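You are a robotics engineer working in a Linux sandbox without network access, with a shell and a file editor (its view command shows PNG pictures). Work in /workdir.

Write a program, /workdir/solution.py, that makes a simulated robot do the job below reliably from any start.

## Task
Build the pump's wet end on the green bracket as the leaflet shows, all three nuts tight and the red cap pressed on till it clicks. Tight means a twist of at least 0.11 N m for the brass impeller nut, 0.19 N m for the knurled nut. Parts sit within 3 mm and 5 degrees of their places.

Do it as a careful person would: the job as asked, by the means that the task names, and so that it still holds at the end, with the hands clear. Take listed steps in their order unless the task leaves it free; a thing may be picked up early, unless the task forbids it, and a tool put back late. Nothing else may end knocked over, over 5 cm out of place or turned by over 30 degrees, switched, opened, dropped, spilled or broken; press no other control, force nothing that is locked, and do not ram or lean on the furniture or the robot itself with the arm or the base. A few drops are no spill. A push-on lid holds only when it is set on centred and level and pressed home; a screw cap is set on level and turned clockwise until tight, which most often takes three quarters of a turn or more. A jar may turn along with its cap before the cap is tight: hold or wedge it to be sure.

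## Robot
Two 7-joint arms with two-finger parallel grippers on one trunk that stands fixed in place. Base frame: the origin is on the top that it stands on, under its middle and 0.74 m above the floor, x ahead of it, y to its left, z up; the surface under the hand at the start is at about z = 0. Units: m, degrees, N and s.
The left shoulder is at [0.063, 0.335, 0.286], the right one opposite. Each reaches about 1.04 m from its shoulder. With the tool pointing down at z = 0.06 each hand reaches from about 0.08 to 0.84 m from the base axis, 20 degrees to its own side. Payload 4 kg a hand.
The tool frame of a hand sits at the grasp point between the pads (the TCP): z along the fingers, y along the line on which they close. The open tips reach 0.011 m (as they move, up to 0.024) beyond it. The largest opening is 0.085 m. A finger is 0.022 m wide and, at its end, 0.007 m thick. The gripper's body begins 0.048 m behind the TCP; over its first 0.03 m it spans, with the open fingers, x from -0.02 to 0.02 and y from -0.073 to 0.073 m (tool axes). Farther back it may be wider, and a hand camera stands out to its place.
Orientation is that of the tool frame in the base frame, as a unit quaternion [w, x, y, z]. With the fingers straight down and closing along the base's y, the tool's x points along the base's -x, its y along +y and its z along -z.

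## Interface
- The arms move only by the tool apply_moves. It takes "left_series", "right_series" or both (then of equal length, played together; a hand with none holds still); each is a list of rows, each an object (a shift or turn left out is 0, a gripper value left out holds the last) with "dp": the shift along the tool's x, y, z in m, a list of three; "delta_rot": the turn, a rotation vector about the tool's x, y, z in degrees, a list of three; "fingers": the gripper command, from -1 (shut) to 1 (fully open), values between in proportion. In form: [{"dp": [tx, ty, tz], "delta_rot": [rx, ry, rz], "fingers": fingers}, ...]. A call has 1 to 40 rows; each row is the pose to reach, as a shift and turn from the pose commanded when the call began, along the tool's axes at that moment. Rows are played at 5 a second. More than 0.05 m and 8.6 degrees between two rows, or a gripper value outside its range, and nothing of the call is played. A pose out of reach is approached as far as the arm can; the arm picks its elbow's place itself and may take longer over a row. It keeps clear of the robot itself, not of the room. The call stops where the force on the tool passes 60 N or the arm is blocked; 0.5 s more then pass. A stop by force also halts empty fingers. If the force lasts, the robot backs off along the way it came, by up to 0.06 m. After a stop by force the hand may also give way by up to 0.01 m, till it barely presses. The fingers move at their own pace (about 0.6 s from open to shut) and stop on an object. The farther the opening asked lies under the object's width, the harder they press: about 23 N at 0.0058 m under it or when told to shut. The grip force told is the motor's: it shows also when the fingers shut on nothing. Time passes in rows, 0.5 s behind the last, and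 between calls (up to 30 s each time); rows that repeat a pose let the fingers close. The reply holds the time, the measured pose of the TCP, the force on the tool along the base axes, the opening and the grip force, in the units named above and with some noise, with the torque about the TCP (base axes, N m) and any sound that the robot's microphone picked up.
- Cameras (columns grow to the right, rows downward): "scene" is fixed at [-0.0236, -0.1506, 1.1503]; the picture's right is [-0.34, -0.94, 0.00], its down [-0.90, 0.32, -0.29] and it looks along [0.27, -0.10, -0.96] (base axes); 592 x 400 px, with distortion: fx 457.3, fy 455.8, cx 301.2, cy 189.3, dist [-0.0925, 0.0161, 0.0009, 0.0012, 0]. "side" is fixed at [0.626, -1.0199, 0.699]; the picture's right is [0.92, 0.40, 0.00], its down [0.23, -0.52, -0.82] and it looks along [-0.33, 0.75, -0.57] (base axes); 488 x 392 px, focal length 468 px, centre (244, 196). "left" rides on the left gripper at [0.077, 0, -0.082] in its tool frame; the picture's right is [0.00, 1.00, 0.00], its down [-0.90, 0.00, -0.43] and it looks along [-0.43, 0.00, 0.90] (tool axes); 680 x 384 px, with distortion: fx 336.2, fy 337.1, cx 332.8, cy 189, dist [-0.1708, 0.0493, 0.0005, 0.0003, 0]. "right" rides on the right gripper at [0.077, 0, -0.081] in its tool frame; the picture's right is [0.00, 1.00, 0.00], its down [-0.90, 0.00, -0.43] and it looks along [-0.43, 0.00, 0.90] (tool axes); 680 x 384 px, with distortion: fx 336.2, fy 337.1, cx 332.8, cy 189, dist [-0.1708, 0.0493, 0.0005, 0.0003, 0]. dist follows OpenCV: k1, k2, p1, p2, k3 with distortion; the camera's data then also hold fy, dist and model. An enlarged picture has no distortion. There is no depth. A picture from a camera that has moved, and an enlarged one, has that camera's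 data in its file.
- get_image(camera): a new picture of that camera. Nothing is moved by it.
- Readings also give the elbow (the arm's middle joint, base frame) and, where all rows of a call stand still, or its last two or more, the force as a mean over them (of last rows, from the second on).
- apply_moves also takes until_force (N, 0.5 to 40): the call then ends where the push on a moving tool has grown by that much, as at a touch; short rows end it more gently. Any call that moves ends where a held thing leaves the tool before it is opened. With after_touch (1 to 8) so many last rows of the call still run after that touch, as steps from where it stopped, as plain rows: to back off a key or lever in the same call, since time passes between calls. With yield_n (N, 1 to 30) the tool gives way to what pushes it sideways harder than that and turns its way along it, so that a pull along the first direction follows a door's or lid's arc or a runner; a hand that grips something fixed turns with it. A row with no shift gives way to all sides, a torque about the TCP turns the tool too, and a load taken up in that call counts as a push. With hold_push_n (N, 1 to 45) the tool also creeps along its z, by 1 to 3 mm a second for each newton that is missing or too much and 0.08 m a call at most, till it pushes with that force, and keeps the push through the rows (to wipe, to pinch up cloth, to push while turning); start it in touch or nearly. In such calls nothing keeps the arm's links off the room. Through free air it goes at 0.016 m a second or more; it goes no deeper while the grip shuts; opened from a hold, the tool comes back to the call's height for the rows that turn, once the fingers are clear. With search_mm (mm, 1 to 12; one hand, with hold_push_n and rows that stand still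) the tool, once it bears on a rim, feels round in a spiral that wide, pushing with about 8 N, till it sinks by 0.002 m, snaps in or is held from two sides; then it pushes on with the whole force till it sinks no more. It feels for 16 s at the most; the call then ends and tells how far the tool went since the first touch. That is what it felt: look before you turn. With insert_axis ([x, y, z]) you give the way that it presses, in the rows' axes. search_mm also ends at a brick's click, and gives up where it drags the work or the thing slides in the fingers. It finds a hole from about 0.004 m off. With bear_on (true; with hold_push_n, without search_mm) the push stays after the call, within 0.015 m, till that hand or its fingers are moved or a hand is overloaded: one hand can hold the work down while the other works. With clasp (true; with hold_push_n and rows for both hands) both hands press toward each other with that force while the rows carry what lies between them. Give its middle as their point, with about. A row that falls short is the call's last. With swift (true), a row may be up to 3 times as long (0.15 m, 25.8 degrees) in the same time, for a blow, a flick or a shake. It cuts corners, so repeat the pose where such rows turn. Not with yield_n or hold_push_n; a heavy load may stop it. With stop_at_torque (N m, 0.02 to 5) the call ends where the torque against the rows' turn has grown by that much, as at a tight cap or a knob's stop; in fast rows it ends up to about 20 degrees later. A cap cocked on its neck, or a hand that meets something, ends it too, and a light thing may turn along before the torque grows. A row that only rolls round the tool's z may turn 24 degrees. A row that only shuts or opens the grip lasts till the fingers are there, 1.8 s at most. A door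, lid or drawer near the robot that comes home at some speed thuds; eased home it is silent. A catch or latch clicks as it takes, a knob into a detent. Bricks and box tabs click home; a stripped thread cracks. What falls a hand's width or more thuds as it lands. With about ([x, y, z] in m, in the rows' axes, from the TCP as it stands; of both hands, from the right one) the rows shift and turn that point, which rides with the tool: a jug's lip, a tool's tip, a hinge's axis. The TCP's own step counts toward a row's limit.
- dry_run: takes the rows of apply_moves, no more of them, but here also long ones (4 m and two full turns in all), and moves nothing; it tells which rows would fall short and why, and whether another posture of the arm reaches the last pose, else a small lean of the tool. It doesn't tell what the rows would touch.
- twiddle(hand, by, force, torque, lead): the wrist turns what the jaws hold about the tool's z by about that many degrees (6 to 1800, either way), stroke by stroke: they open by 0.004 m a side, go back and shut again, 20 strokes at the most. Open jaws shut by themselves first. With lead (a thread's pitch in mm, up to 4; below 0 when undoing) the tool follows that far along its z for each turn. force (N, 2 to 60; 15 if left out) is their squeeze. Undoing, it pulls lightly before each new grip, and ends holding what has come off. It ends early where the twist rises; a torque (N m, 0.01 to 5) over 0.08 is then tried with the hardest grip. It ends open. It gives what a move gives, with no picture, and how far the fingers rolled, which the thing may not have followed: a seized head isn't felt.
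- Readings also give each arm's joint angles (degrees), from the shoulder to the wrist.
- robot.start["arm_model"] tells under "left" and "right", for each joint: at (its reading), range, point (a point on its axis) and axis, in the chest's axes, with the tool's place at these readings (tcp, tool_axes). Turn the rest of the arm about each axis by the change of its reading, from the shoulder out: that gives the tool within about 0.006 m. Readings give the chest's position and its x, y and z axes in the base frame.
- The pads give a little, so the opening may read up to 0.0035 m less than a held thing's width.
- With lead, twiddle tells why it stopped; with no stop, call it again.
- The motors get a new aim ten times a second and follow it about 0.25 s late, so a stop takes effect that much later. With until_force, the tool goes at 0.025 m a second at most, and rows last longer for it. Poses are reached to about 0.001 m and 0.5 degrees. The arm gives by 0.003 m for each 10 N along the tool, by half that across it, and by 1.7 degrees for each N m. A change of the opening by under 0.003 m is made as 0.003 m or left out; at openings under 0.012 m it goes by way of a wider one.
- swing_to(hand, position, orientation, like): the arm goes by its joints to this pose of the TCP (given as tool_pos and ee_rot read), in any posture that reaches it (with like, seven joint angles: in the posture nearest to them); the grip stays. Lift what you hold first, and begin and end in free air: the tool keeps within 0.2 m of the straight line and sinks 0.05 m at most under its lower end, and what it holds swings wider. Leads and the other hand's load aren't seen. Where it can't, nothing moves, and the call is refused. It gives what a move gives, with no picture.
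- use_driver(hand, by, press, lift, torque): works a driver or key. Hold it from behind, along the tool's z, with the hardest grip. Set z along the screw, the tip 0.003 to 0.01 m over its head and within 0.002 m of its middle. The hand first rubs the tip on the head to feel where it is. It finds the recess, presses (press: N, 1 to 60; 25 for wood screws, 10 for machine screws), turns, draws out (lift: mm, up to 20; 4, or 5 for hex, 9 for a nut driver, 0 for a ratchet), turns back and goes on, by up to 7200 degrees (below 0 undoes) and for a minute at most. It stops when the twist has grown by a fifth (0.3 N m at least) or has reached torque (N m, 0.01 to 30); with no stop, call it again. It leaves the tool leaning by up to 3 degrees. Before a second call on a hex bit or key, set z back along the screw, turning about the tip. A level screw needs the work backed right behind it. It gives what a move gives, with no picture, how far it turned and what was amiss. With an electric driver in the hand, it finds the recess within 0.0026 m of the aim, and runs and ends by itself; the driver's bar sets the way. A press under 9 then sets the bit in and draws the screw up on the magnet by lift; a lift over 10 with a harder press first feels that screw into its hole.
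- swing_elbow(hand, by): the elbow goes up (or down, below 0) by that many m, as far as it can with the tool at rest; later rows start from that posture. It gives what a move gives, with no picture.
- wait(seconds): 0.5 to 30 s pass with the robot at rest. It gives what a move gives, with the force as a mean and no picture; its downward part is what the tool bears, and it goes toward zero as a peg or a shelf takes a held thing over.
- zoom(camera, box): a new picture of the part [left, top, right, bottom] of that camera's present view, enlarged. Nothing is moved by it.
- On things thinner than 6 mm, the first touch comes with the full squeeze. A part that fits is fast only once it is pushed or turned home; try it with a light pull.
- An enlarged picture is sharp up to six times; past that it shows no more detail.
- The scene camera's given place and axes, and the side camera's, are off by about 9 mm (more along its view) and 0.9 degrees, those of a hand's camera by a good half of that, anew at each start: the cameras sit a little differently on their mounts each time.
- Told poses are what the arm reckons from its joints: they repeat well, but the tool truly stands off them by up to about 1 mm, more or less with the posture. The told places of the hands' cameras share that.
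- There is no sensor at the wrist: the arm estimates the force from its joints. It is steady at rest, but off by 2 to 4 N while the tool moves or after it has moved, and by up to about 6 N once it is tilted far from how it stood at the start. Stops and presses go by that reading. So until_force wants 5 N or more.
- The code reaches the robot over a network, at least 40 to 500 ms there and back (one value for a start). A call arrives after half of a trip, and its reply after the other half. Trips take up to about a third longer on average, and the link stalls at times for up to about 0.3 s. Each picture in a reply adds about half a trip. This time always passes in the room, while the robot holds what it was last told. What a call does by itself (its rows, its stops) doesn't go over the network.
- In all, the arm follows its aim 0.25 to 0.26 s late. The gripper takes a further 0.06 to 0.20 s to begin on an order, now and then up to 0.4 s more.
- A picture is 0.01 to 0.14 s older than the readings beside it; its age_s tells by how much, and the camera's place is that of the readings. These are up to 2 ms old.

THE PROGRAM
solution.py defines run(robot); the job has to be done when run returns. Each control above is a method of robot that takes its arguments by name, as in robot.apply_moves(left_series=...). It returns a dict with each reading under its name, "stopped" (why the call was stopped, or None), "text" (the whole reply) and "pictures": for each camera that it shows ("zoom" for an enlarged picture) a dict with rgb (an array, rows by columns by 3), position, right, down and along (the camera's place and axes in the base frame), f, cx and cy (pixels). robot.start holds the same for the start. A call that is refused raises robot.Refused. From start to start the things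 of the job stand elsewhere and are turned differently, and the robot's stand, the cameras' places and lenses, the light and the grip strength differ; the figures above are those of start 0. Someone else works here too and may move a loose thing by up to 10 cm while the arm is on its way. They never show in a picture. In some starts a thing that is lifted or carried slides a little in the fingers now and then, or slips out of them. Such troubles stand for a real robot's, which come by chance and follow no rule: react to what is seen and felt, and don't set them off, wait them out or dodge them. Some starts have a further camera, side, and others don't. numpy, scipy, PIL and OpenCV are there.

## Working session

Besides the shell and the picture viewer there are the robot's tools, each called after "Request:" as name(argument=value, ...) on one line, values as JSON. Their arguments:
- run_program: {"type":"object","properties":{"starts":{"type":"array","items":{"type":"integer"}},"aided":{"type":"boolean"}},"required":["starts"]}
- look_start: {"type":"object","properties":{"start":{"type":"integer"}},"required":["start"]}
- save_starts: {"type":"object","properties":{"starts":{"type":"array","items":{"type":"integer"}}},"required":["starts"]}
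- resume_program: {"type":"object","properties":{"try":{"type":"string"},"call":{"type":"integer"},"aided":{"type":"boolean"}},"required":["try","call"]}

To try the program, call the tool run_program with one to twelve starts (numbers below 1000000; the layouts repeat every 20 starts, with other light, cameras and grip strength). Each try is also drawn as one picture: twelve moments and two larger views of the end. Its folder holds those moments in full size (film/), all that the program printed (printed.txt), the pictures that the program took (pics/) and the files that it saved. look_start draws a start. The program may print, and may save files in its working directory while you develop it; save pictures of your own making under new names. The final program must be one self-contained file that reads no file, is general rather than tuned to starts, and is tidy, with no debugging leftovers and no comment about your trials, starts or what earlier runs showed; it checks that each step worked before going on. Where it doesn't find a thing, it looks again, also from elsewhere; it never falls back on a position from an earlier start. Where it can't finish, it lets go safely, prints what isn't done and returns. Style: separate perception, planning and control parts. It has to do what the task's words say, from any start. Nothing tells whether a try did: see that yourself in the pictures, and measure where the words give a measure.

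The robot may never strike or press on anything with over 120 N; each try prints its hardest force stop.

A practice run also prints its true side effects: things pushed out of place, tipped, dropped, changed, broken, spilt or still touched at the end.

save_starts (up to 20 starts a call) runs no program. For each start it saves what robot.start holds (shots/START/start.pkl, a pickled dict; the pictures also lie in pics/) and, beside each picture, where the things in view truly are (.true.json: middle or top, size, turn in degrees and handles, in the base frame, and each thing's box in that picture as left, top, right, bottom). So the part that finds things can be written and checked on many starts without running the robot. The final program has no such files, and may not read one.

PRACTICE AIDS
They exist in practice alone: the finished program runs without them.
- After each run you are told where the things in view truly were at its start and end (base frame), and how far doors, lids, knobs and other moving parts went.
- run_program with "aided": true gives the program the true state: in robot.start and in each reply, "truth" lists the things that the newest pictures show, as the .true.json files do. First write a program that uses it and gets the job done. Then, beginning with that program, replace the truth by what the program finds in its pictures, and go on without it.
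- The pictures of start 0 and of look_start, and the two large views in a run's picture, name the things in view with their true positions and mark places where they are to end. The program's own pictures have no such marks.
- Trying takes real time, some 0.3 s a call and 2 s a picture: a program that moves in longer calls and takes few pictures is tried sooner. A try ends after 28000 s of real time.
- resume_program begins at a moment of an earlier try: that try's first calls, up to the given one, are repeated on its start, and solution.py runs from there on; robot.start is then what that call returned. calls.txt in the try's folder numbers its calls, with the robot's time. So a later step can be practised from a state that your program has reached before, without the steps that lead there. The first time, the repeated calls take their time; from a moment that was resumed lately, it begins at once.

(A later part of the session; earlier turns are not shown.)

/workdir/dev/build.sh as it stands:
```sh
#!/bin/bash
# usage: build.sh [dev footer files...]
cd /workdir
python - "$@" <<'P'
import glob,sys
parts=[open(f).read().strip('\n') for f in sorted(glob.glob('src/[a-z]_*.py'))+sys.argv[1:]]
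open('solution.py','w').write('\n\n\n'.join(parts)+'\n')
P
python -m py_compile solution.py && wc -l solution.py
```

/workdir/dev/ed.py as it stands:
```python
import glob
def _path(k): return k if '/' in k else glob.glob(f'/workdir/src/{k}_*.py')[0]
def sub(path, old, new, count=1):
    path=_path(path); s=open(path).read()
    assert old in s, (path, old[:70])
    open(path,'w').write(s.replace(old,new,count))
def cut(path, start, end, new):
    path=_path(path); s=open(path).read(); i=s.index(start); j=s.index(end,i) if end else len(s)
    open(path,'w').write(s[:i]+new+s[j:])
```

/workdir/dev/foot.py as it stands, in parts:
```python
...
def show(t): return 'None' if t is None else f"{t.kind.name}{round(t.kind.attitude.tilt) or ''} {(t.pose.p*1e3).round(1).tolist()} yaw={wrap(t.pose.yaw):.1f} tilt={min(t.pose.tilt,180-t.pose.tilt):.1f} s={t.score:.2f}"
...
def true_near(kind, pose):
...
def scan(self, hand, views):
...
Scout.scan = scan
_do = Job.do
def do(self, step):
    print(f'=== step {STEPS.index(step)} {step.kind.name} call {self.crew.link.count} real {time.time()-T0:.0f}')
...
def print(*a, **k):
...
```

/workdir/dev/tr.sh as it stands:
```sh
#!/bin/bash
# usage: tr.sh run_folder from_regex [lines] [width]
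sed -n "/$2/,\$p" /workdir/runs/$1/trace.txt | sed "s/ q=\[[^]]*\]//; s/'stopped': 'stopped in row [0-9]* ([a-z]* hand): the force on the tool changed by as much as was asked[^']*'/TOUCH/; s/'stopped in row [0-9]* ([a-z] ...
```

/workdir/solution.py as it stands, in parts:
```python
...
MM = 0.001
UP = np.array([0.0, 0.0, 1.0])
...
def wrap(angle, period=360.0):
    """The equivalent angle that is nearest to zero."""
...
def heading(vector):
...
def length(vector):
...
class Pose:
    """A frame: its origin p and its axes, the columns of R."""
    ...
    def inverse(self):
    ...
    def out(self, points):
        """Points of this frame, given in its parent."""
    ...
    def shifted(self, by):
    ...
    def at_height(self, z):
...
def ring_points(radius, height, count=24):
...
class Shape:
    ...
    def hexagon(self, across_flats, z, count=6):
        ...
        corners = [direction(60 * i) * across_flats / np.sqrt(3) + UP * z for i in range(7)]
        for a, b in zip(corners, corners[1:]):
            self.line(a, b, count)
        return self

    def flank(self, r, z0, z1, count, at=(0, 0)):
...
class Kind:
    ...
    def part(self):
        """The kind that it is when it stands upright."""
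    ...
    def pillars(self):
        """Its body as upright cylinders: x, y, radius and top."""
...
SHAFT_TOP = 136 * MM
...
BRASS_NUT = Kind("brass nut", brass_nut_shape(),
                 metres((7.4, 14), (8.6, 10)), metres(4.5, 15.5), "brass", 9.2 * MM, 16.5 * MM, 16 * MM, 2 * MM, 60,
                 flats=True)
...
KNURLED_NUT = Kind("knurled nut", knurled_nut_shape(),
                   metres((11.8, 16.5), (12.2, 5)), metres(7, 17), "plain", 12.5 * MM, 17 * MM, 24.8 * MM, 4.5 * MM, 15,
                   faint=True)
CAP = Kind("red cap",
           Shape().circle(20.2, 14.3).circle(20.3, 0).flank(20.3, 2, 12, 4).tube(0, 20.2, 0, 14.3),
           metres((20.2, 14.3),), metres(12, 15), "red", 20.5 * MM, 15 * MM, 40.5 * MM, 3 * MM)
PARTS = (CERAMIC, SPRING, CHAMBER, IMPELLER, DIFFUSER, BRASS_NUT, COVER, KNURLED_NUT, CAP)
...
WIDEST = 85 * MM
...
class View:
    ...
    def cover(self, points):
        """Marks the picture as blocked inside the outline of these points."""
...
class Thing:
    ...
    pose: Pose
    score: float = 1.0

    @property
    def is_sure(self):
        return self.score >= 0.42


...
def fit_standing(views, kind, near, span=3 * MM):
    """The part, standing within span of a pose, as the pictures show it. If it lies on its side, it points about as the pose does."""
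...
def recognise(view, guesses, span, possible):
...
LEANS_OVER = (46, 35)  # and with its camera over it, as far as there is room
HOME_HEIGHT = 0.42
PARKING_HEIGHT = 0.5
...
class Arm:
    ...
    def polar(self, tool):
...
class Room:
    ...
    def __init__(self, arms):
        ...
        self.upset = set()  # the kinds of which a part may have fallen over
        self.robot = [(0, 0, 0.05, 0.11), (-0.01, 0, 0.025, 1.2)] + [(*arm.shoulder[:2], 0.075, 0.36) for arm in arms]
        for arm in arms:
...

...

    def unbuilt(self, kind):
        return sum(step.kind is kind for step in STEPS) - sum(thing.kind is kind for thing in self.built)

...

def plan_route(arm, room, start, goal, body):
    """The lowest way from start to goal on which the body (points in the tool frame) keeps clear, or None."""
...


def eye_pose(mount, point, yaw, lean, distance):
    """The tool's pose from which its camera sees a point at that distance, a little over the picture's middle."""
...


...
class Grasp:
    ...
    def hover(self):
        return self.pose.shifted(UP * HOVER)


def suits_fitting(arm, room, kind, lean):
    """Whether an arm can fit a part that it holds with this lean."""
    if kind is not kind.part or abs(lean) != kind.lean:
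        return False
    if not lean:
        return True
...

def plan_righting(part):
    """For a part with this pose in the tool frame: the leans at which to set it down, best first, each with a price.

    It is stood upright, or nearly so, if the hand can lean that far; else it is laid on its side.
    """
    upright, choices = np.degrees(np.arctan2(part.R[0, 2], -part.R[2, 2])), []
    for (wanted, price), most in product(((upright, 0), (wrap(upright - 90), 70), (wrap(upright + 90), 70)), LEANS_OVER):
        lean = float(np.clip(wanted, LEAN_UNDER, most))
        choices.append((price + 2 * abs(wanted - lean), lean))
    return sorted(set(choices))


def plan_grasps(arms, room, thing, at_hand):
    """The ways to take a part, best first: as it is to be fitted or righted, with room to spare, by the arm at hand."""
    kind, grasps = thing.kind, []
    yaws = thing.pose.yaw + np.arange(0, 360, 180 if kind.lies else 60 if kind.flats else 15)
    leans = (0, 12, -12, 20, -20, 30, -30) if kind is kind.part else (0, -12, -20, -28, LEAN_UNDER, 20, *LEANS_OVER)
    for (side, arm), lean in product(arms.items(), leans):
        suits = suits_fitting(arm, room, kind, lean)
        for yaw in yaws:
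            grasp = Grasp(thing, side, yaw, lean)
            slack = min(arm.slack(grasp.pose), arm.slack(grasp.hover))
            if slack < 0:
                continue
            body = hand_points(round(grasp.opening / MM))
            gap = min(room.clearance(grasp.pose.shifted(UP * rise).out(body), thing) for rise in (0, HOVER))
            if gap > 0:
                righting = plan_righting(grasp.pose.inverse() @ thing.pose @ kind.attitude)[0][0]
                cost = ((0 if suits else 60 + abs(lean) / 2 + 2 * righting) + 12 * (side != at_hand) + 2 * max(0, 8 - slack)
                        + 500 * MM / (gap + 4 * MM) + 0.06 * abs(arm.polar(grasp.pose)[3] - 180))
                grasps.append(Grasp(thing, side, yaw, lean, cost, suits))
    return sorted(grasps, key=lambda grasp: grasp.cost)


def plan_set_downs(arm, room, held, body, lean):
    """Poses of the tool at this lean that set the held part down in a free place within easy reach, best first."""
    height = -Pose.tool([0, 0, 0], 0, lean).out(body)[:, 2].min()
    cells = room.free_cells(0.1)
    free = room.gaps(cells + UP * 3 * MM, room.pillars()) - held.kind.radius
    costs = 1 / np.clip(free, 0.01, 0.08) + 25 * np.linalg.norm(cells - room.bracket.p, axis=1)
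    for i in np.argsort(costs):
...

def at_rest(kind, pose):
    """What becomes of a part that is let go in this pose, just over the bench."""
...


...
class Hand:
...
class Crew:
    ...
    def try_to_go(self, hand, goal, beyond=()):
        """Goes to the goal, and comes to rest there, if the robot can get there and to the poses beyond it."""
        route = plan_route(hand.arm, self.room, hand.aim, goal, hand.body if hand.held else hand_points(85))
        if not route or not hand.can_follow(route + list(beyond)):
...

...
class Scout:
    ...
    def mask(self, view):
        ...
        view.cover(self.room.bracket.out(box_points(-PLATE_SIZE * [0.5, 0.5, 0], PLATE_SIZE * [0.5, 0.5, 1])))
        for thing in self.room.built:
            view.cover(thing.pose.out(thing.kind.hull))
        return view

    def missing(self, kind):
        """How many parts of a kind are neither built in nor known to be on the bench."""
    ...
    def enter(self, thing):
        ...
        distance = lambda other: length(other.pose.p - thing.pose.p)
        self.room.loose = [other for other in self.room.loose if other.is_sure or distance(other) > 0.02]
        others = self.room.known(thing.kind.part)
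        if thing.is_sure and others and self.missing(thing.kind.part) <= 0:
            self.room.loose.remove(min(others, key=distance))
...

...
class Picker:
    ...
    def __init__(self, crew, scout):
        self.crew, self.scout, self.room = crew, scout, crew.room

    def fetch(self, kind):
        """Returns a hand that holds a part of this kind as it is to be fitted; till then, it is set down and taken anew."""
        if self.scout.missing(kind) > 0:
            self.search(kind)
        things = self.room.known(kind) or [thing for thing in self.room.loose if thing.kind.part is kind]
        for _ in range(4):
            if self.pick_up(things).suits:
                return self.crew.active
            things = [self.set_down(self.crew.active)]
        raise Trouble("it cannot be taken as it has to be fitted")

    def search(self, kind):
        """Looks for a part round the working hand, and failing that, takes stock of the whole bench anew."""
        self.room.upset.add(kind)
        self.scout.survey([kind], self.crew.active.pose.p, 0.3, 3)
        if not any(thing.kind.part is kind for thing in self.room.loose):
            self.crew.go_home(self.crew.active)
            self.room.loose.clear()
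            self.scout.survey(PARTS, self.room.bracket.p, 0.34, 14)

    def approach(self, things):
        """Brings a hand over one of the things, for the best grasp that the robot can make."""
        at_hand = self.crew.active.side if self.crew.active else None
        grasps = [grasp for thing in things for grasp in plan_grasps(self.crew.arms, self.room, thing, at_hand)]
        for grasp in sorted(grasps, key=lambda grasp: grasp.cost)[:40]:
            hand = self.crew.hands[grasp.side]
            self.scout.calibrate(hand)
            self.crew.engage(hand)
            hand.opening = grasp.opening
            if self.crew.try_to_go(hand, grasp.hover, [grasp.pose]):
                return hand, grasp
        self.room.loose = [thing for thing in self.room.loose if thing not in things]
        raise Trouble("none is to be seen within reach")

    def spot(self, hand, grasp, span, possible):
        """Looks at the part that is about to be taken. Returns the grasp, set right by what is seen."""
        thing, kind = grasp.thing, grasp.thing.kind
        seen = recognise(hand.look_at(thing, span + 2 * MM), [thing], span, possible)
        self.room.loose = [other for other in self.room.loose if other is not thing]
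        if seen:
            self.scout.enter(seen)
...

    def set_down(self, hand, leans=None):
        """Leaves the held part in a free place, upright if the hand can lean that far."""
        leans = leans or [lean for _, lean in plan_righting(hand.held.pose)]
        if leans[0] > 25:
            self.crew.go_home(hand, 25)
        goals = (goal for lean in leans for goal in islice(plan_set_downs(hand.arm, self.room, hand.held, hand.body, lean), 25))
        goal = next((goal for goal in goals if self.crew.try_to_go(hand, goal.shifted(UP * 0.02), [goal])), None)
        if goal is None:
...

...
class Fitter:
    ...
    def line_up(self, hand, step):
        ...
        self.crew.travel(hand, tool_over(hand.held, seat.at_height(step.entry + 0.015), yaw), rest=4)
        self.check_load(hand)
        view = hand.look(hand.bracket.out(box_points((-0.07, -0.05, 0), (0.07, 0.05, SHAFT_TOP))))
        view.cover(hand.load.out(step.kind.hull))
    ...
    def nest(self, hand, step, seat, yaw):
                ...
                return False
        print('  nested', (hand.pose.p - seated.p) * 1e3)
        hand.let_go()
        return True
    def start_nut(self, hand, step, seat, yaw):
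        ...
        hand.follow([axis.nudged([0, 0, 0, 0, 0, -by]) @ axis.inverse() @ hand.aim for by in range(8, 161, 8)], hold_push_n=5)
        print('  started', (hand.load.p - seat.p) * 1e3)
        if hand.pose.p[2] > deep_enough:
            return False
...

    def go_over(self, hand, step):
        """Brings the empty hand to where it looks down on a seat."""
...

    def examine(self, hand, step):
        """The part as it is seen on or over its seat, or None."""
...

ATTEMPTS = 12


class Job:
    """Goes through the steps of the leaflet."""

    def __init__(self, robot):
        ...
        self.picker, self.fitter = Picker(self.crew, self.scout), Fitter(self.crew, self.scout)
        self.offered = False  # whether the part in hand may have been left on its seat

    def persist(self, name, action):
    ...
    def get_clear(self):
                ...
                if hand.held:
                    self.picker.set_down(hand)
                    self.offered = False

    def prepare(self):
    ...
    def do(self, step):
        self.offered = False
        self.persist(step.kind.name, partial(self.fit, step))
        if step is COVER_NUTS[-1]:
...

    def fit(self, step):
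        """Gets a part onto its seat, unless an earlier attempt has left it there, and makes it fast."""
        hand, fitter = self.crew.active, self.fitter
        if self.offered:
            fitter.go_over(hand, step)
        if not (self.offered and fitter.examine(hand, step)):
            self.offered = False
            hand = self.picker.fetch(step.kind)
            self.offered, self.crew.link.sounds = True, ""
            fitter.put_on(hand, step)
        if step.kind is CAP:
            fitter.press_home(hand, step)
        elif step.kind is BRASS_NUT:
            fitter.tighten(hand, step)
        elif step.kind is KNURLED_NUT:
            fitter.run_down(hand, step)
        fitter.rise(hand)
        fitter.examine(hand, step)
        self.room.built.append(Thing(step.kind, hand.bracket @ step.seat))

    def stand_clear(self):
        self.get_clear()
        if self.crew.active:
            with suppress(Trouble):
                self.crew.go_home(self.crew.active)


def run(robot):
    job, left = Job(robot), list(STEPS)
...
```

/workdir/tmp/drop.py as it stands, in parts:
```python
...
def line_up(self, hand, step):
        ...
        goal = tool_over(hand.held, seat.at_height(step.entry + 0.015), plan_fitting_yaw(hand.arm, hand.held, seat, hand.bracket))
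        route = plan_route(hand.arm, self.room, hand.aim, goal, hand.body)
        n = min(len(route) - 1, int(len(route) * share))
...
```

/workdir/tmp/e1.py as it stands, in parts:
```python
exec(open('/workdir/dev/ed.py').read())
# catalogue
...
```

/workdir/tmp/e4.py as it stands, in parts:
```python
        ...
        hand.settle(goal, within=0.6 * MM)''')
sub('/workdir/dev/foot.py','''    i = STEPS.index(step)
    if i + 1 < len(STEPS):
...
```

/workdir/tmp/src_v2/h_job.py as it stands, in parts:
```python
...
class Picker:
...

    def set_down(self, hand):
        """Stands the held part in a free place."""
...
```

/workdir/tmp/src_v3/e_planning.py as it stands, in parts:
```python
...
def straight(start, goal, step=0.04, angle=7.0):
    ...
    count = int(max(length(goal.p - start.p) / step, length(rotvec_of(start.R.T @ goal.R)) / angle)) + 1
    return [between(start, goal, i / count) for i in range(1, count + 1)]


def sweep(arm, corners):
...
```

View /workdir/tmp/a.png

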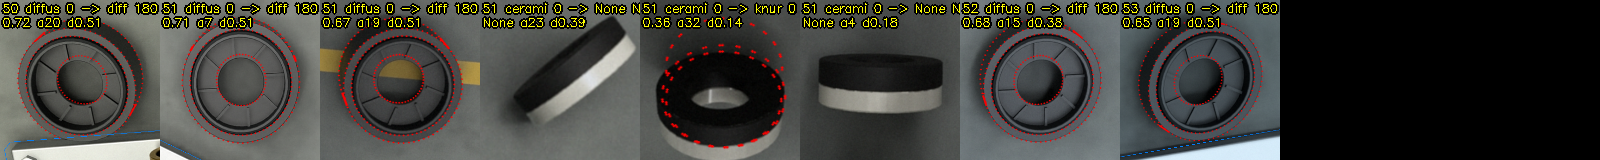

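```bash
cd /workdir; cat > tmp/e2.py <<'E'
exec(open('/workdir/dev/ed.py').read())
# ---- planning
sub('e',"""        self.robot = [(0, 0, 0.05, 0.11), (-0.01, 0, 0.025, 1.2)] + [(*arm.shoulder[:2], 0.075, 0.36) for arm in arms]""",
"""        self.misses = []    # the grasps that came to nothing
        self.robot = [(0, 0, 0.05, 0.11), (-0.01, 0, 0.025, 1.2)] + [(*arm.shoulder[:2], 0.06, 0.36) for arm in arms]""")
sub('e',"""    def unbuilt(self, kind):""","""    def misses_at(self, thing):
        return [miss for miss in self.misses if length(miss.thing.pose.p - thing.pose.p) < 0.015]

    def unbuilt(self, kind):""")
cut('e',"def plan_route(arm, room, start, goal, body):","def eye_pose(",'''def low_ways(first, last):
    """Ways, in polar terms, that keep to the height of their start as long as they can and rise only near their end."""
    for share, turned, extra in product((0.8, 0.65, 0.5, 0.35, 0.2, 0), (last, first), (0, 0.025)):
        foot = np.r_[(first + (last - first) * share)[:2], first[2], turned[3:]]
        yield [first, foot, *(np.r_[end[:2], last[2] + extra, end[3:]] for end in (foot, last)), last]


def high_ways(first, last):
    """Ways, in polar terms, that go up, across and down again, the lowest first."""
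    ways = []
    for height in (0.12, 0.17, 0.22, 0.28, 0.36, 0.46):
        for inner, outer in ((0.3, 0.62), (0.42, 0.5), (0.27, 0.3), (0.55, 0.6)):
            over = [np.r_[np.clip(end[0], inner, outer), end[1], max(height, end[2]), end[3:]] for end in (first, last)]
            middle = (over[0] + over[1]) / 2
            ways += [over, [over[0], np.r_[middle[:3], over[0][3:]], np.r_[middle[:3], over[1][3:]], over[1]]]
    raised = [end + [0, 0, 0.06, 0, 0] for end in (first, last)]
    return [[first, *raised[:min(count, 1)], *way, *raised[1:count], last] for count in (0, 1, 2) for way in ways]


def plan_route(arm, room, start, goal, body, loaded):
    """A way from start to goal on which the body (points in the tool frame) keeps clear, or None. Loads are carried low."""
    gap = lambda pose: room.clearance(pose.out(body))
    least_gap = min(0.025, gap(start) - 2 * MM, gap(goal) - 2 * MM)
    least_slack = min(0, arm.slack(start), arm.slack(goal)) - 1
    first, last = arm.polar(start), arm.polar(goal)
    ways = list(low_ways(first, last)) if loaded and first[2] + 0.03 < last[2] < 0.25 else []
    for corners in ways + [[first, last]] + high_ways(first, last):
        poses = sweep(arm, corners)[:-1] + [goal]
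        if all(arm.slack(pose) >= least_slack for pose in poses) and all(gap(pose) >= least_gap for pose in poses):
            return poses
    return None


''')
sub('e',"""    for a, b in zip(corners, corners[1:]):
        dr, azimuth""","""    for a, b in zip(corners, corners[1:]):
        if poses and np.allclose(a, b):
            continue
        dr, azimuth""")
cut('e',"def plan_righting(part):","def at_rest(",'''def plan_righting(part):
    """For a part with this pose in the tool frame: the leans at which to set it down, best first, each with a price.

    It is stood upright, or nearly so, if the hand can lean that far; else it is laid on its side, or at worst on its head.
    """
    upright, choices = np.degrees(np.arctan2(part.R[0, 2], -part.R[2, 2])), []
    for (tilt, price), most in product(((0, 0), (90, 70), (-90, 70), (180, 140)), LEANS_OVER):
        wanted = wrap(upright + tilt)
        lean = float(np.clip(wanted, LEAN_UNDER, most))
        choices.append((price + 2 * abs(wanted - lean), lean))
    return sorted(set(choices))[:3]


def plan_grasps(arms, room, thing, most_toil=np.inf):
    """The ways to take a part. They cost the toil that is left before it can be fitted, and any lack of room."""
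    kind, misses = thing.kind, room.misses_at(thing)
    yaws = thing.pose.yaw + np.arange(0, 360, 180 if kind.lies else 60 if kind.flats else 15)
    leans = (0, 12, -12, 20, -20, 30, -30) if kind is kind.part else (0, -12, -20, -28, LEAN_UNDER, 20, *LEANS_OVER)
    for (side, arm), lean in product(arms.items(), leans):
        suits = suits_fitting(arm, room, kind, lean)
        for grasp in (Grasp(thing, side, yaw, lean, suits=suits) for yaw in yaws):
            toil = 0 if suits else 60 + abs(lean) / 2 + 2 * plan_righting(grasp.pose.inverse() @ thing.pose @ kind.attitude)[0][0]
            slack = min(arm.slack(grasp.pose), arm.slack(grasp.hover))
            if slack < 0 or toil > most_toil:
                continue
            body = hand_points(round(grasp.opening / MM))
            gap = min(room.clearance(grasp.pose.shifted(UP * rise).out(body), thing) for rise in (0, HOVER))
            if gap > 0:
                doubt = sum(10 + 25 * (miss.side == side and abs(wrap(miss.yaw - grasp.yaw)) < 40) for miss in misses)
                strain = 2 * max(0, 8 - slack) + 500 * MM / (gap + 4 * MM) + 0.06 * abs(arm.polar(grasp.pose)[3] - 180)
                yield replace(grasp, cost=toil + doubt + strain)


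def plan_set_downs(arms, side, room, held, body, lean):
    """Poses of the tool at this lean that set the held part down where it can well be taken again, best first."""
    arm, height = arms[side], -Pose.tool([0, 0, 0], 0, lean).out(body)[:, 2].min()
    cells = room.free_cells(0.1)
    free = room.gaps(cells + UP * 3 * MM, room.pillars()) - held.kind.radius
    costs = 1 / np.clip(free, 0.01, 0.08) + 25 * np.linalg.norm(cells - room.bracket.p, axis=1)
    for i in np.argsort(costs):
        span = (cells[i] - arm.shoulder)[:2]
        for yaw in sorted(range(45, 316, 15), key=lambda yaw: abs(yaw - 180)) if free[i] > 0.025 and 0.3 < length(span) < 0.66 else ():
            tool = Pose.tool([0, 0, 0], heading(span) + yaw, lean)
            pose = tool.shifted(cells[i] - tool.out(held.pose.p)).at_height(height)
            if min(arm.slack(pose), arm.slack(pose.shifted(UP * HOVER))) > 5 and room.clearance(pose.out(body)) > 0.018:
                thing = at_rest(held.kind, pose @ held.pose)
                toil = 0 if thing.kind in PARTS else TOIL_OF_ONE_TURN * (1 if thing.kind.lies else 2.2)
                if any(grasp.cost < toil + 45 for grasp in plan_grasps(arms, room, thing, toil)):
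                    yield pose
                    break


''')
sub('e',"HOME_HEIGHT = 0.42","TOIL_OF_ONE_TURN = 125  # of standing up a part that lies on its side, in the units of a grasp's cost\nHOME_HEIGHT = 0.42")
# ---- crew
sub('g',"route = plan_route(hand.arm, self.room, hand.aim, goal, hand.body)","route = plan_route(hand.arm, self.room, hand.aim, goal, hand.body, hand.held)")
sub('g',"hand.body if hand.held else hand_points(85))","hand.body if hand.held else hand_points(85), hand.held)")
sub('g',"""        for thing in self.room.built:
            view.cover(thing.pose.out(thing.kind.hull))
""","""        for thing in self.room.built:
            view.cover(thing.pose.out(thing.kind.hull))
        for x, y, radius, top in self.room.robot:
            view.cover(np.vstack([ring_points(0.85 * radius, z, 8) for z in np.arange(0, top, 0.03)]) + [x, y, 0])
""")
sub('g',"""        self.room.loose = [other for other in self.room.loose if other.is_sure or distance(other) > 0.02]
""","""        self.room.loose = [other for other in self.room.loose if other.is_sure or distance(other) > 0.02]
        thing.doubted = len(self.room.misses_at(thing)) >= 2
""")
sub('d',"""    score: float = 1.0

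    @property
    def is_sure(self):
        return self.score >= 0.42""","""    score: float = 1.0
    doubted: bool = False  # whether tries to take it have come to nothing

    @property
    def is_sure(self):
        return self.score >= 0.42 and not self.doubted""")
# ---- picker
cut('h',"    def fetch(self, kind):","    def set_down(",'''    def fetch(self, kind):
        """Returns a hand that holds a part of this kind as it is to be fitted; till then, it is set down and taken anew."""
        if self.scout.missing(kind) > 0:
            self.search(kind)
        things = self.likely(kind) or [thing for thing in self.room.loose if thing.kind.part is kind]
        for _ in range(4):
            if self.pick_up(things).suits:
                return self.crew.active
            things = [self.set_down(self.crew.active)]
        raise Trouble("it cannot be taken as it has to be fitted")

    def likely(self, kind):
        """The parts of a kind that are worth a try."""
        return self.room.known(kind) or [thing for thing in self.room.loose if thing.kind.part is kind and not thing.doubted]

    def search(self, kind):
        """Looks for a part round the working hand, and failing that, takes stock of the whole bench anew."""
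        self.room.upset.add(kind)
        self.scout.survey([kind], self.crew.active.pose.p, 0.3, 3)
        if not self.likely(kind):
            self.crew.go_home(self.crew.active)
            self.room.loose.clear()
            self.scout.survey(PARTS, self.room.bracket.p, 0.34, 14)

    def forget(self, things):
        self.room.loose = [thing for thing in self.room.loose if thing not in things]

    def approach(self, things):
        """Brings a hand over one of the things, for the best grasp that the robot can make; the working hand is preferred."""
        grasps = [grasp for thing in things for grasp in plan_grasps(self.crew.arms, self.room, thing)]
        for grasp in sorted(grasps, key=lambda grasp: grasp.cost + 12 * (self.crew.hands[grasp.side] is not self.crew.active))[:40]:
            hand = self.crew.hands[grasp.side]
            self.scout.calibrate(hand)
            self.crew.engage(hand)
            hand.opening = grasp.opening
            if self.crew.try_to_go(hand, grasp.hover, [grasp.pose]):
                return hand, grasp
        self.forget(things)
        self.room.misses += [Grasp(thing, "", 0, 0) for thing in things] * 2
        raise Trouble("none is to be seen within reach")

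    def spot(self, hand, grasp):
        """Looks what stands under the hovering hand. Returns the grasp, set right by what is seen."""
        thing, kind = grasp.thing, grasp.thing.kind
        seen = recognise(hand.look_at(thing, 10 * MM), [thing], 8 * MM, self.room.possible())
        self.forget([thing])
        if seen:
            self.scout.enter(seen)
        if not seen or seen.kind is not kind or kind.lies and abs(wrap(seen.pose.yaw - thing.pose.yaw)) > 25:
            raise Trouble("it is no longer as it was")
        return grasp.adjusted(seen)

    def spot_closely(self, hand, grasp):
        """Looks once more at an upright part that the fingers have come near to."""
        thing = grasp.thing
        if thing.kind in PARTS:
            seen = fit_standing([hand.look_at(thing)], thing.kind, thing.pose)
            if seen.score < 0.55 * min(thing.score, 0.7):
                self.forget([thing])
                raise Trouble("it is no longer as it was")
            thing.pose = seen.pose
        return grasp.adjusted(thing)

    def pick_up(self, things):
        hand, grasp = self.approach(things)
        try:
            grasp = self.take(hand, self.spot(hand, grasp))
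        except Trouble:
            self.room.misses.append(grasp)
            raise
        self.room.misses = [miss for miss in self.room.misses if miss not in self.room.misses_at(grasp.thing)]
        on_the_work = length((grasp.pose.p - self.room.bracket.p)[:2]) < 0.07
        hand.move(grasp.pose.shifted(UP * max(HOVER, on_the_work * (SHAFT_TOP + 0.015 - grasp.thing.pose.p[2]))))
        return grasp

    def take(self, hand, grasp):
        """Goes down from over a part and shuts the fingers on it."""
        thing, kind = grasp.thing, grasp.thing.kind
        self.scout.scan(hand, [hand.look()])
        if self.room.clearance(grasp.pose.out(hand.body), thing) < -MM:
            raise Trouble("something stands in the way")
        hand.settle(grasp.pose.shifted(UP * (kind.height - kind.grip_level + 0.006)), within=0.7 * MM)
        grasp = self.spot_closely(hand, grasp)
        if not hand.lower(grasp.pose, 8, grasp.pose.p[2] + MM):
            raise Trouble("the fingers met something")
        hand.move(hand.aim, rest=1)
        self.spot_closely(hand, grasp)
        hand.set_opening(0)
        self.forget([thing])
        if abs(hand.width - kind.grip_width) > 4 * MM:
            hand.set_opening(grasp.opening)
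            raise Trouble("the fingers missed it")
        hand.held, hand.grip = Thing(kind.part, hand.pose.inverse() @ thing.pose @ kind.attitude), hand.width
        hand.held.pose.p[1] = 0
        return grasp

''')
sub('h',"    def set_down(self, hand, leans=None):","    def set_down(self, hand):")
sub('h',"leans = leans or [lean for","leans = [lean for")
sub('h',"""        goals = (goal for lean in leans for goal in islice(plan_set_downs(hand.arm, self.room, hand.held, hand.body, lean), 25))
""","""        plan = partial(plan_set_downs, self.crew.arms, hand.side, self.room, hand.held, hand.body)
        goals = (goal for lean in leans for goal in islice(plan(lean), 25))
""")
sub('e',"""        return self.pose.shifted(UP * HOVER)

""","""        return self.pose.shifted(UP * HOVER)

    def adjusted(self, thing):
        \"\"\"The same grasp on the part as it has now been seen.\"\"\"
        squared = thing.kind.flats or thing.kind.lies
        return replace(self, thing=thing, yaw=self.yaw + squared * wrap(thing.pose.yaw - self.yaw, 60))

""")
# ---- fitter / job
sub('h',"""        self.crew, self.scout, self.room = crew, scout, crew.room

    def check_load""","""        self.crew, self.scout, self.room = crew, scout, crew.room
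        self.offered = None  # the latest step whose part has been held over its seat

    def check_load""")
sub('h',"""        self.check_load(hand)
        view""","""        self.offered = step
        self.check_load(hand)
        view""")
sub('h',"        print('  nested', (hand.pose.p - seated.p) * 1e3)\n","")
sub('h',"        print('  started', (hand.load.p - seat.p) * 1e3)\n","")
cut('h',"    def go_over(self, hand, step):","    def examine(",'''    def go_over(self, hand, step, turned=0):
        """Brings the empty hand to where it looks down on a seat."""
        seat = hand.bracket @ step.seat
        nothing = Thing(step.kind, Pose.tool([0, 0, 0], 0).inverse())
        yaw = plan_fitting_yaw(hand.arm, nothing, seat, hand.bracket) + turned
        hand.opening = min(WIDEST, step.kind.grip_width + 12 * MM)
        self.crew.travel(hand, Pose.tool(seat.at_height(max(OVER_THE_WORK, seat.p[2] + 0.06)).p, yaw), rest=4)

    def look_for(self, hand, step):
        """The part on or over its seat, looked for from several sides; or None."""
        for turned in (0, -35, 35):
            self.go_over(hand, step, turned)
            seen = self.examine(hand, step)
            if seen:
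                return seen
        return None

''')
sub('h',"""        self.offered = False  # whether the part in hand may have been left on its seat
""","")
sub('h',"""                    self.picker.set_down(hand)
                    self.offered = False
""","""                    self.picker.set_down(hand)
""")
sub('h',"""        self.offered = False
        self.persist(step.kind.name""","""        self.persist(step.kind.name""")
cut('h',"    def fit(self, step):","    def stand_clear(",'''    def fit(self, step):
        """Gets a part onto its seat, unless an earlier attempt has left it there, and makes it fast."""
        fitter = self.fitter
        if not (fitter.offered is step and self.scout.missing(step.kind) > 0 and self.is_in_place(step)):
            hand = self.picker.fetch(step.kind)
            self.crew.link.sounds = ""
            fitter.put_on(hand, step)
        hand = self.crew.active
        if step.kind is CAP:
            fitter.press_home(hand, step)
        elif step.kind is BRASS_NUT:
            fitter.tighten(hand, step)
        elif step.kind is KNURLED_NUT:
            fitter.run_down(hand, step)
        fitter.rise(hand)
        if step.kind is not KNURLED_NUT and not is_seated(fitter.examine(hand, step) or fitter.look_for(hand, step), step):
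            raise Trouble("it is not to be seen on its seat")
        self.room.built.append(Thing(step.kind, hand.bracket @ step.seat))

    def is_in_place(self, step):
        """Whether the part is found on its seat or ready to be driven there. One that has stuck counts as loose again."""
        seen = self.fitter.look_for(self.crew.active, step)
        if seen and not (step.pitch or step.kind is CAP or is_seated(seen, step)):
            self.room.loose.append(replace(seen, pose=Pose.upright(seen.pose.p, seen.pose.yaw)))
            return False
        return bool(seen)

''')
sub('h',"""class Job:
""",'''def is_seated(seen, step):
    return bool(seen) and seen.pose.p[2] < step.seat.p[2] + 2.8 * MM


class Job:
''')
sub('h',"ATTEMPTS = 12","ATTEMPTS = 20")
E
python tmp/e2.py; sed -i 's/route = plan_route(hand.arm, self.room, hand.aim, goal, hand.body)/route = plan_route(hand.arm, self.room, hand.aim, goal, hand.body, True)/' tmp/drop.py; dev/build.sh dev/dbg.py dev/foot.py; python -m pyflakes solution.py 2>&1 | head
```

```text
2315 solution.py
python3.13: No module named pyflakes
```

```bash
cd /workdir; cat > tmp/e3.py <<'E'
exec(open('/workdir/dev/ed.py').read())
sub('e',"        if poses and np.allclose(a, b):\n            continue\n","")
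sub('e',"for i in range(1, count + 1)]\n    return poses\n","for i in range(1, count + 1) if not np.allclose(a, b)]\n    return poses or [arm.from_polar(*corners[-1])]\n")
sub('e',"""            slack = min(arm.slack(grasp.pose), arm.slack(grasp.hover))
            if slack < 0 or toil > most_toil:
""","""            slack = min(arm.slack(grasp.pose), arm.slack(grasp.hover)) if toil <= most_toil else -1
            if slack < 0:
""")
sub('e',"""                    yield pose
                    break
""","""                    yield pose
                elif thing.kind.lies:
                    continue
                break
""")
sub('h',"        self.room.loose = [thing for thing in self.room.loose if thing not in things]\n",
"        self.room.loose = [other for other in self.room.loose if all(length(other.pose.p - thing.pose.p) > 0.012 for thing in things)]\n")
sub('/workdir/dev/foot.py',"_do = Job.do\n","""_sc = Picker.spot_closely
def spot_closely(self, hand, grasp):
    g = _sc(self, hand, grasp); print('  close', show(g.thing), true_near(g.thing.kind, g.thing.pose)); return g
Picker.spot_closely = spot_closely
_take = Picker.take
def take(self, hand, grasp):
    print(f'  take {grasp.side} lean={grasp.lean} yaw={wrap(grasp.yaw):.0f} cost={grasp.cost:.0f} suits={grasp.suits}'); return _take(self, hand, grasp)
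Picker.take = take
_do = Job.do
""")
E
python tmp/e3.py; dev/build.sh dev/dbg.py dev/foot.py
```

```text
2323 solution.py
```

Request:
run_program(starts=[54,55,56,57,58,59], aided=true)

```text
start 54: the program ran to its end; ended at 1375 s after 539 calls; force stops 0; side effects: none; picture: runs/027_start54/film.png
truly, at the start (base frame, m): ceramic seal ring middle [0.281, 0.182, 0.005], turned -96.0 degrees; spring seal middle [0.079, 0.031, 0.008], turned 43.0 degrees; steel seal chamber middle [0.022, 0.179, 0.014], turned 23.0 degrees; impeller middle [0.225, 0.403, 0.011], turned -152.0 degrees; impeller middle [0.198, 0.231, 0.011], turned -27.0 degrees; impeller middle [0.401, 0.173, 0.011], turned -70.0 degrees; diffuser ring middle [0.131, -0.069, 0.013], turned -117.0 degrees; diffuser ring middle [0.17, 0.039, 0.013], turned -97.0 degrees; inlet cover middle [0.353, -0.342, 0.027], turned 105.0 degrees; brass impeller nut middle [0.383, 0.092, 0.008], turned -8.0 degrees; knurled nut middle [0.275, -0.342, 0.009], turned 159.0 degrees; knurled nut middle [0.324, -0.098, 0.009], turned 112.0 degrees; red dust cap middle [0.272, -0.207, 0.008], turned -152.0 degrees; leaflet middle [0.572, 0.058, 0.133], turned -89.0 degrees; diffuser carton middle [0.59, 0.58, 0.06], turned -86.0 degrees
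truly, at the end (base frame, m): ceramic seal ring middle [0.27, 0.05, 0.038], turned -111.0 degrees; spring seal middle [0.27, 0.05, 0.051], turned 8.0 degrees; steel seal chamber middle [0.271, 0.05, 0.048], turned 68.0 degrees; impeller middle [0.27, 0.05, 0.114], turned 86.0 degrees; impeller middle [0.27, 0.05, 0.092], turned -34.0 degrees; impeller middle [0.27, 0.05, 0.07], turned -95.0 degrees; diffuser ring middle [0.27, 0.05, 0.071], turned -52.0 degrees; diffuser ring middle [0.27, 0.05, 0.093], turned 178.0 degrees; inlet cover middle [0.27, 0.05, 0.129], turned -91.0 degrees; brass impeller nut middle [0.27, 0.05, 0.133], turned 19.0 degrees; knurled nut middle [0.27, 0.102, 0.126], turned -172.0 degrees; knurled nut middle [0.27, -0.002, 0.127], turned -44.0 degrees; red dust cap middle [0.27, 0.051, 0.152], turned -144.0 degrees; leaflet middle [0.572, 0.058, 0.133], turned -89.0 degrees
Trouble with the spring seal: the spring seal left the fingers.
The wet end is built.
real 966 cpu 38

start 55: the program ran to its end; ended at 1264 s after 596 calls; force stops 0; side effects: none; picture: runs/027_start55/film.png
truly, at the start (base frame, m): ceramic seal ring middle [0.16, 0.061, 0.005], turned 127.0 degrees; spring seal middle [0.107, -0.124, 0.008], turned 54.0 degrees; steel seal chamber middle [0.235, -0.049, 0.014], turned 60.0 degrees; impeller middle [0.636, -0.179, 0.011], turned -142.0 degrees; impeller middle [0.443, 0.029, 0.011], turned 45.0 degrees; impeller middle [0.315, -0.098, 0.011], turned -155.0 degrees; diffuser ring middle [0.351, -0.351, 0.013], turned -51.0 degrees; diffuser ring middle [0.612, -0.282, 0.013], turned -140.0 degrees; inlet cover middle [0.747, -0.423, 0.027], turned -145.0 degrees; brass impeller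 nut middle [0.365, -0.032, 0.008], turned 86.0 degrees; knurled nut middle [0.632, -0.361, 0.009], turned -33.0 degrees; knurled nut middle [0.526, -0.457, 0.009], turned 45.0 degrees; red dust cap middle [0.557, -0.096, 0.008], turned 24.0 degrees; leaflet middle [0.672, 0.005, 0.133], turned -46.0 degrees
truly, at the end (base frame, m): ceramic seal ring middle [0.438, -0.197, 0.038], turned 138.0 degrees; spring seal middle [0.438, -0.198, 0.051], turned 19.0 degrees; steel seal chamber middle [0.438, -0.198, 0.048], turned -60.0 degrees; impeller middle [0.438, -0.198, 0.092], turned -46.0 degrees; impeller middle [0.438, -0.198, 0.114], turned -45.0 degrees; impeller middle [0.438, -0.198, 0.07], turned -105.0 degrees; diffuser ring middle [0.438, -0.199, 0.092], turned -101.0 degrees; diffuser ring middle [0.438, -0.199, 0.07], turned -114.0 degrees; inlet cover middle [0.438, -0.198, 0.129], turned -45.0 degrees; brass impeller nut middle [0.438, -0.198, 0.134], turned 118.0 degrees; knurled nut middle [0.475, -0.235, 0.127], turned 80.0 degrees; knurled nut middle [0.402, -0.161, 0.126], turned 18.0 degrees; red dust cap middle [0.438, -0.198, 0.152], turned 144.0 degrees
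Trouble with the impeller: it is no longer as it was.
Trouble with the impeller: it is no longer as it was.
Trouble with the impeller: the impeller left the fingers.
Trouble with the knurled nut: the knurled nut left the fingers.
Trouble with the knurled nut: the knurled nut left the fingers.
Trouble with the red cap: stopped in row 1 (right hand): the held thing left the tool; the commanded pose is now the measured one.
The wet end is built.
real 931 cpu 63

start 56: the program ran to its end; ended at 1198 s after 496 calls; force stops 0; side effects: none; picture: runs/027_start56/film.png
truly, at the start (base frame, m): ceramic seal ring middle [0.329, 0.395, 0.005], turned -162.0 degrees; spring seal middle [0.194, 0.347, 0.008], turned 66.0 degrees; steel seal chamber middle [0.164, 0.417, 0.014], turned -71.0 degrees; impeller middle [0.451, 0.15, 0.011], turned 0.0 degrees; impeller middle [0.452, 0.3, 0.011], turned 114.0 degrees; impeller middle [0.252, 0.256, 0.011], turned -71.0 degrees; diffuser ring middle [0.189, -0.262, 0.013], turned 65.0 degrees; diffuser ring middle [0.378, -0.228, 0.013], turned 118.0 degrees; inlet cover middle [0.182, 0.068, 0.027], turned -27.0 degrees; brass impeller nut middle [0.431, 0.22, 0.008], turned 57.0 degrees; knurled nut middle [0.442, 0.037, 0.009], turned -34.0 degrees; knurled nut middle [0.289, -0.141, 0.009], turned -138.0 degrees; red dust cap middle [0.476, -0.129, 0.008], turned -169.0 degrees; leaflet middle [0.629, 0.135, 0.133], turned -91.0 degrees
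truly, at the end (base frame, m): ceramic seal ring middle [0.32, 0.1, 0.038], turned 114.0 degrees; spring seal middle [0.32, 0.1, 0.051], turned -2.0 degrees; steel seal chamber middle [0.319, 0.1, 0.048], turned -116.0 degrees; impeller middle [0.32, 0.1, 0.092], turned 27.0 degrees; impeller middle [0.32, 0.1, 0.07], turned -33.0 degrees; impeller middle [0.32, 0.1, 0.114], turned -92.0 degrees; diffuser ring middle [0.32, 0.1, 0.093], turned -15.0 degrees; diffuser ring middle [0.32, 0.1, 0.071], turned 98.0 degrees; inlet cover middle [0.319, 0.1, 0.129], turned -90.0 degrees; brass impeller nut middle [0.32, 0.1, 0.133], turned 141.0 degrees; knurled nut middle [0.32, 0.152, 0.126], turned -94.0 degrees; knurled nut middle [0.32, 0.048, 0.127], turned -170.0 degrees; red dust cap middle [0.319, 0.1, 0.152], turned -90.0 degrees; leaflet middle [0.629, 0.135, 0.133], turned -91.0 degrees
The wet end is built.
real 892 cpu 30

start 57: the program ran to its end; ended at 1933 s after 1112 calls; force stops 0; side effects: none; picture: runs/027_start57/film.png
truly, at the start (base frame, m): ceramic seal ring middle [0.668, 0.202, 0.005], turned -155.0 degrees; spring seal middle [0.371, 0.251, 0.008], turned 116.0 degrees; steel seal chamber middle [0.486, 0.406, 0.014], turned 50.0 degrees; impeller middle [0.544, 0.13, 0.011], turned 136.0 degrees; impeller middle [0.169, 0.138, 0.011], turned -120.0 degrees; impeller middle [0.436, 0.169, 0.011], turned 132.0 degrees; diffuser ring middle [0.124, -0.063, 0.013], turned -139.0 degrees; diffuser ring middle [0.42, -0.008, 0.013], turned -84.0 degrees; inlet cover middle [-0.072, -0.15, 0.027], turned -45.0 degrees; brass impeller nut middle [0.323, 0.172, 0.008], turned -68.0 degrees; knurled nut middle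 [0.155, -0.27, 0.009], turned -162.0 degrees; knurled nut middle [0.161, -0.133, 0.009], turned 154.0 degrees; red dust cap middle [0.262, 0.276, 0.008], turned 160.0 degrees; leaflet middle [0.564, -0.109, 0.133], turned -135.0 degrees
truly, at the end (base frame, m): ceramic seal ring middle [0.297, 0.057, 0.038], turned 136.0 degrees; spring seal middle [0.297, 0.057, 0.051], turned 15.0 degrees; steel seal chamber middle [0.297, 0.057, 0.048], turned 125.0 degrees; impeller middle [0.297, 0.057, 0.07], turned 165.0 degrees; impeller middle [0.297, 0.057, 0.114], turned -76.0 degrees; impeller middle [0.297, 0.057, 0.092], turned 165.0 degrees; diffuser ring middle [0.297, 0.056, 0.092], turned 141.0 degrees; diffuser ring middle [0.297, 0.057, 0.071], turned -118.0 degrees; inlet cover middle [0.298, 0.057, 0.129], turned 45.0 degrees; brass impeller nut middle [0.297, 0.057, 0.134], turned 1.0 degrees; knurled nut middle [0.26, 0.02, 0.127], turned 38.0 degrees; knurled nut middle [0.334, 0.093, 0.126], turned 113.0 degrees; red dust cap middle [0.298, 0.057, 0.152], turned 125.0 degrees
Trouble with the inlet cover: none is to be seen within reach.
Trouble with the inlet cover: none is to be seen within reach.
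Trouble with the inlet cover: none is to be seen within reach.
Trouble with the inlet cover: none is to be seen within reach.
Trouble with the knurled nut: none is to be seen within reach.
Trouble with the red cap: stopped in row 1 (right hand): the held thing left the tool; the commanded pose is now the measured one.
The wet end is built.
real 1700 cpu 398

start 58: the program ran to its end; ended at 1172 s after 482 calls; force stops 0; side effects: none; picture: runs/027_start58/film.png
truly, at the start (base frame, m): ceramic seal ring middle [0.379, -0.395, 0.005], turned -150.0 degrees; spring seal middle [0.316, 0.031, 0.008], turned 40.0 degrees; steel seal chamber middle [0.27, -0.024, 0.014], turned -130.0 degrees; impeller middle [0.302, 0.111, 0.011], turned 2.0 degrees; impeller middle [0.193, -0.232, 0.011], turned 109.0 degrees; impeller middle [0.364, -0.068, 0.011], turned -103.0 degrees; diffuser ring middle [0.356, -0.304, 0.013], turned -52.0 degrees; diffuser ring middle [0.514, -0.338, 0.013], turned -145.0 degrees; inlet cover middle [0.514, -0.128, 0.027], turned 169.0 degrees; brass impeller nut middle [0.425, 0.046, 0.008], turned -154.0 degrees; knurled nut middle [0.541, -0.58, 0.009], turned 123.0 degrees; knurled nut middle [0.588, -0.241, 0.009], turned -62.0 degrees; red dust cap middle [0.536, -0.503, 0.008], turned 38.0 degrees; leaflet middle [0.658, 0.01, 0.133], turned -46.0 degrees
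truly, at the end (base frame, m): ceramic seal ring middle [0.438, -0.197, 0.038], turned -109.0 degrees; spring seal middle [0.439, -0.197, 0.051], turned -45.0 degrees; steel seal chamber middle [0.439, -0.198, 0.048], turned 140.0 degrees; impeller middle [0.438, -0.198, 0.092], turned 15.0 degrees; impeller middle [0.439, -0.198, 0.114], turned -46.0 degrees; impeller middle [0.438, -0.198, 0.07], turned -105.0 degrees; diffuser ring middle [0.438, -0.198, 0.093], turned 27.0 degrees; diffuser ring middle [0.438, -0.198, 0.071], turned -135.0 degrees; inlet cover middle [0.438, -0.197, 0.129], turned 135.0 degrees; brass impeller nut middle [0.438, -0.198, 0.134], turned 8.0 degrees; knurled nut middle [0.475, -0.235, 0.127], turned 111.0 degrees; knurled nut middle [0.402, -0.161, 0.126], turned -72.0 degrees; red dust cap middle [0.438, -0.197, 0.152], turned 75.0 degrees
The wet end is built.
real 898 cpu 40

start 59: the program ran to its end; ended at 1252 s after 494 calls; force stops 0; side effects: none; picture: runs/027_start59/film.png
truly, at the start (base frame, m): ceramic seal ring middle [0.241, -0.131, 0.005], turned -28.0 degrees; spring seal middle [0.395, 0.131, 0.008], turned 128.0 degrees; steel seal chamber middle [0.346, -0.109, 0.014], turned -107.0 degrees; impeller middle [0.247, -0.039, 0.011], turned 103.0 degrees; impeller middle [0.224, 0.038, 0.011], turned 143.0 degrees; impeller middle [0.086, 0.09, 0.011], turned 82.0 degrees; diffuser ring middle [0.558, -0.099, 0.013], turned 13.0 degrees; diffuser ring middle [0.79, 0.078, 0.013], turned 104.0 degrees; inlet cover middle [0.575, 0.08, 0.027], turned -31.0 degrees; brass impeller nut middle [0.692, -0.236, 0.008], turned 175.0 degrees; knurled nut middle [0.439, -0.144, 0.009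], turned 157.0 degrees; knurled nut middle [0.627, -0.114, 0.009], turned -128.0 degrees; red dust cap middle [0.48, 0.184, 0.008], turned 90.0 degrees; leaflet middle [0.444, 0.327, 0.133], turned 1.0 degrees
truly, at the end (base frame, m): ceramic seal ring middle [0.4, 0.02, 0.038], turned -88.0 degrees; spring seal middle [0.4, 0.02, 0.051], turned 32.0 degrees; steel seal chamber middle [0.4, 0.019, 0.048], turned -136.0 degrees; impeller middle [0.4, 0.02, 0.093], turned 119.0 degrees; impeller middle [0.4, 0.02, 0.07], turned 180.0 degrees; impeller middle [0.4, 0.02, 0.115], turned 118.0 degrees; diffuser ring middle [0.401, 0.019, 0.07], turned 18.0 degrees; diffuser ring middle [0.4, 0.019, 0.092], turned 48.0 degrees; inlet cover middle [0.4, 0.02, 0.129], turned 0.0 degrees; brass impeller nut middle [0.4, 0.02, 0.134], turned -138.0 degrees; knurled nut middle [0.348, 0.02, 0.126], turned 127.0 degrees; knurled nut middle [0.452, 0.02, 0.127], turned 49.0 degrees; red dust cap middle [0.4, 0.02, 0.152], turned 140.0 degrees; leaflet middle [0.444, 0.327, 0.133], turned 1.0 degrees
The wet end is built.
real 932 cpu 32
```

```bash
cd /workdir; dev/tr.sh 027_start55 '=== step 12' 60 260 | tail -32; dev/tr.sh 027_start57 '=== step 12' 60 260 | tail -24 | head -8
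```

```text
  #568 r  p=[556.4, -96.1, 26.9] yaw=75.1 Fz=0.0] w=52.8 
  close red cap [556.3, -96.5, 0.9] yaw=0.0 tilt=0.0 s=0.75  | true-est [0.7, 0.5, -0.4] tilt 0
  #570 r  p=[556.4, -96.1, 26.8] yaw=75.1 Fz=-0.2] w=40.4 
  #571 r  p=[555.9, -96.7, 81.1] yaw=75.0 Fz=-1.0] w=40.4 
  #572 r  p=[437.6, -199.4, 196.4] yaw=-164.9 Fz=-0.8] w=40.4 
  held red cap [0.1, -0.3, 26.4] yaw=75.1 tilt=0.5 s=0.76 was [0.6, 0.0, 25.9] 75.1  | true-est [-0.4, 0.5, -0.1] tilt 1
  refit [-0.23, 0.29, 0.3] -0.01 0.81
  #575 r  p=[437.6, -199.5, 185.6] yaw=-164.9 Fz=-0.3] w=40.4 
  #576 r  p=[437.9, -198.7, 186.5] yaw=-164.9 Fz=-1.2] w=40.4 
  #577 r {uf10} p=[438.5, -198.2, 171.6] yaw=-164.9 Fz=6.1] w=40.4 
  #578 r  p=[438.2, -198.3, 171.8] yaw=-164.9 Fz=0.0] w=49.6 
  #579 r  p=[438.8, -198.2, 201.9] yaw=-164.9 Fz=0.2] w=49.6 
  #580 r  p=[438.8, -198.2, 201.9] yaw=-164.9 Fz=0.3] w=16.4 
  #581 r {uf38} p=[439.4, -198.0, 182.7] yaw=-164.9 Fz=33.5] w=14.0 {'heard': 'snap'}
  #582 r  p=[438.4, -198.6, 201.3] yaw=-164.9 Fz=-0.3] w=16.0 {'stopped': 'stopped in row 1 (right hand): the held thing left the tool; the commanded pose is now the measured one', }
Trouble with the red cap: stopped in row 1 (right hand): the held thing left the tool; the commanded pose is now the measured one.
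  #583 r  p=[438.4, -198.5, 201.3] yaw=-164.9 Fz=-0.3] w=30.0 
  #584 r  p=[438.4, -198.4, 221.8] yaw=-164.9 Fz=1.1] w=30.0 
  #585 r  p=[438.0, -197.8, 204.2] yaw=-164.9 Fz=0.9] w=52.8 
  seated red cap [438.6, -198.0, 144.6] yaw=-44.9 tilt=0.4 s=0.81 off [0.3, 0.5, 1.0]  | true-est [-0.6, -0.0, -0.1] tilt 0
  #587 r  p=[438.0, -198.0, 200.5] yaw=-164.9 Fz=-1.5] w=52.8 
  #588 r  p=[438.1, -197.9, 201.4] yaw=-164.9 Fz=-0.6] w=16.0 
  #589 r {uf38} p=[438.6, -198.0, 183.1] yaw=-164.8 Fz=3.3] w=16.0 {TOUCH, 'stopped in row 20 (right hand)': "the force on the tool changed by as much as was asked; the commanded pose now lies on the row's line, as far a"}
  #590 r  p=[438.6, -198.1, 183.1] yaw=-164.9 Fz=2.8] w=16.0 
  #591 r  p=[438.6, -198.2, 200.4] yaw=-165.1 Fz=-2.7] w=16.0 
  #592 r  p=[438.8, -198.2, 200.3] yaw=-165.1 Fz=-2.3] w=85.2 
  #593 r  p=[438.4, -197.3, 220.0] yaw=-165.1 Fz=-0.8] w=85.2 
  seated red cap [438.7, -198.1, 144.8] yaw=-44.9 tilt=0.5 s=0.82 off [0.4, 0.3, 1.1]  | true-est [-0.8, 0.1, -0.3] tilt 0
  #595 r  p=[438.4, -197.4, 240.7] yaw=-164.9 Fz=0.2] w=85.2 
  #596 r  p=[417.9, -204.0, 419.3] yaw=-164.9 Fz=0.3] w=85.2 
The wet end is built.
real 931 cpu 63
  refit [-0.28, -0.24, 0.24] 0.07 0.88
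  #1093 r  p=[297.0, 56.5, 186.2] yaw=-125.0 Fz=0.7] w=40.8 
  #1094 r {uf10} p=[297.6, 56.9, 171.5] yaw=-125.0 Fz=5.5] w=40.8 
  #1095 r  p=[297.7, 56.9, 171.5] yaw=-125.0 Fz=0.8] w=50.4 
  #1096 r  p=[297.6, 56.4, 201.7] yaw=-125.0 Fz=0.8] w=50.4 
  #1097 r  p=[297.5, 56.5, 201.3] yaw=-125.0 Fz=0.7] w=16.3 
  #1098 r {uf38} p=[297.7, 59.0, 180.4] yaw=-124.8 Fz=28.6] w=18.9 {'heard': 'snap'}
  #1099 r  p=[297.2, 56.3, 201.5] yaw=-124.9 Fz=1.1] w=16.0 {'stopped': 'stopped in row 1 (right hand): the held thing left the tool; the commanded pose is now the measured one', }
```

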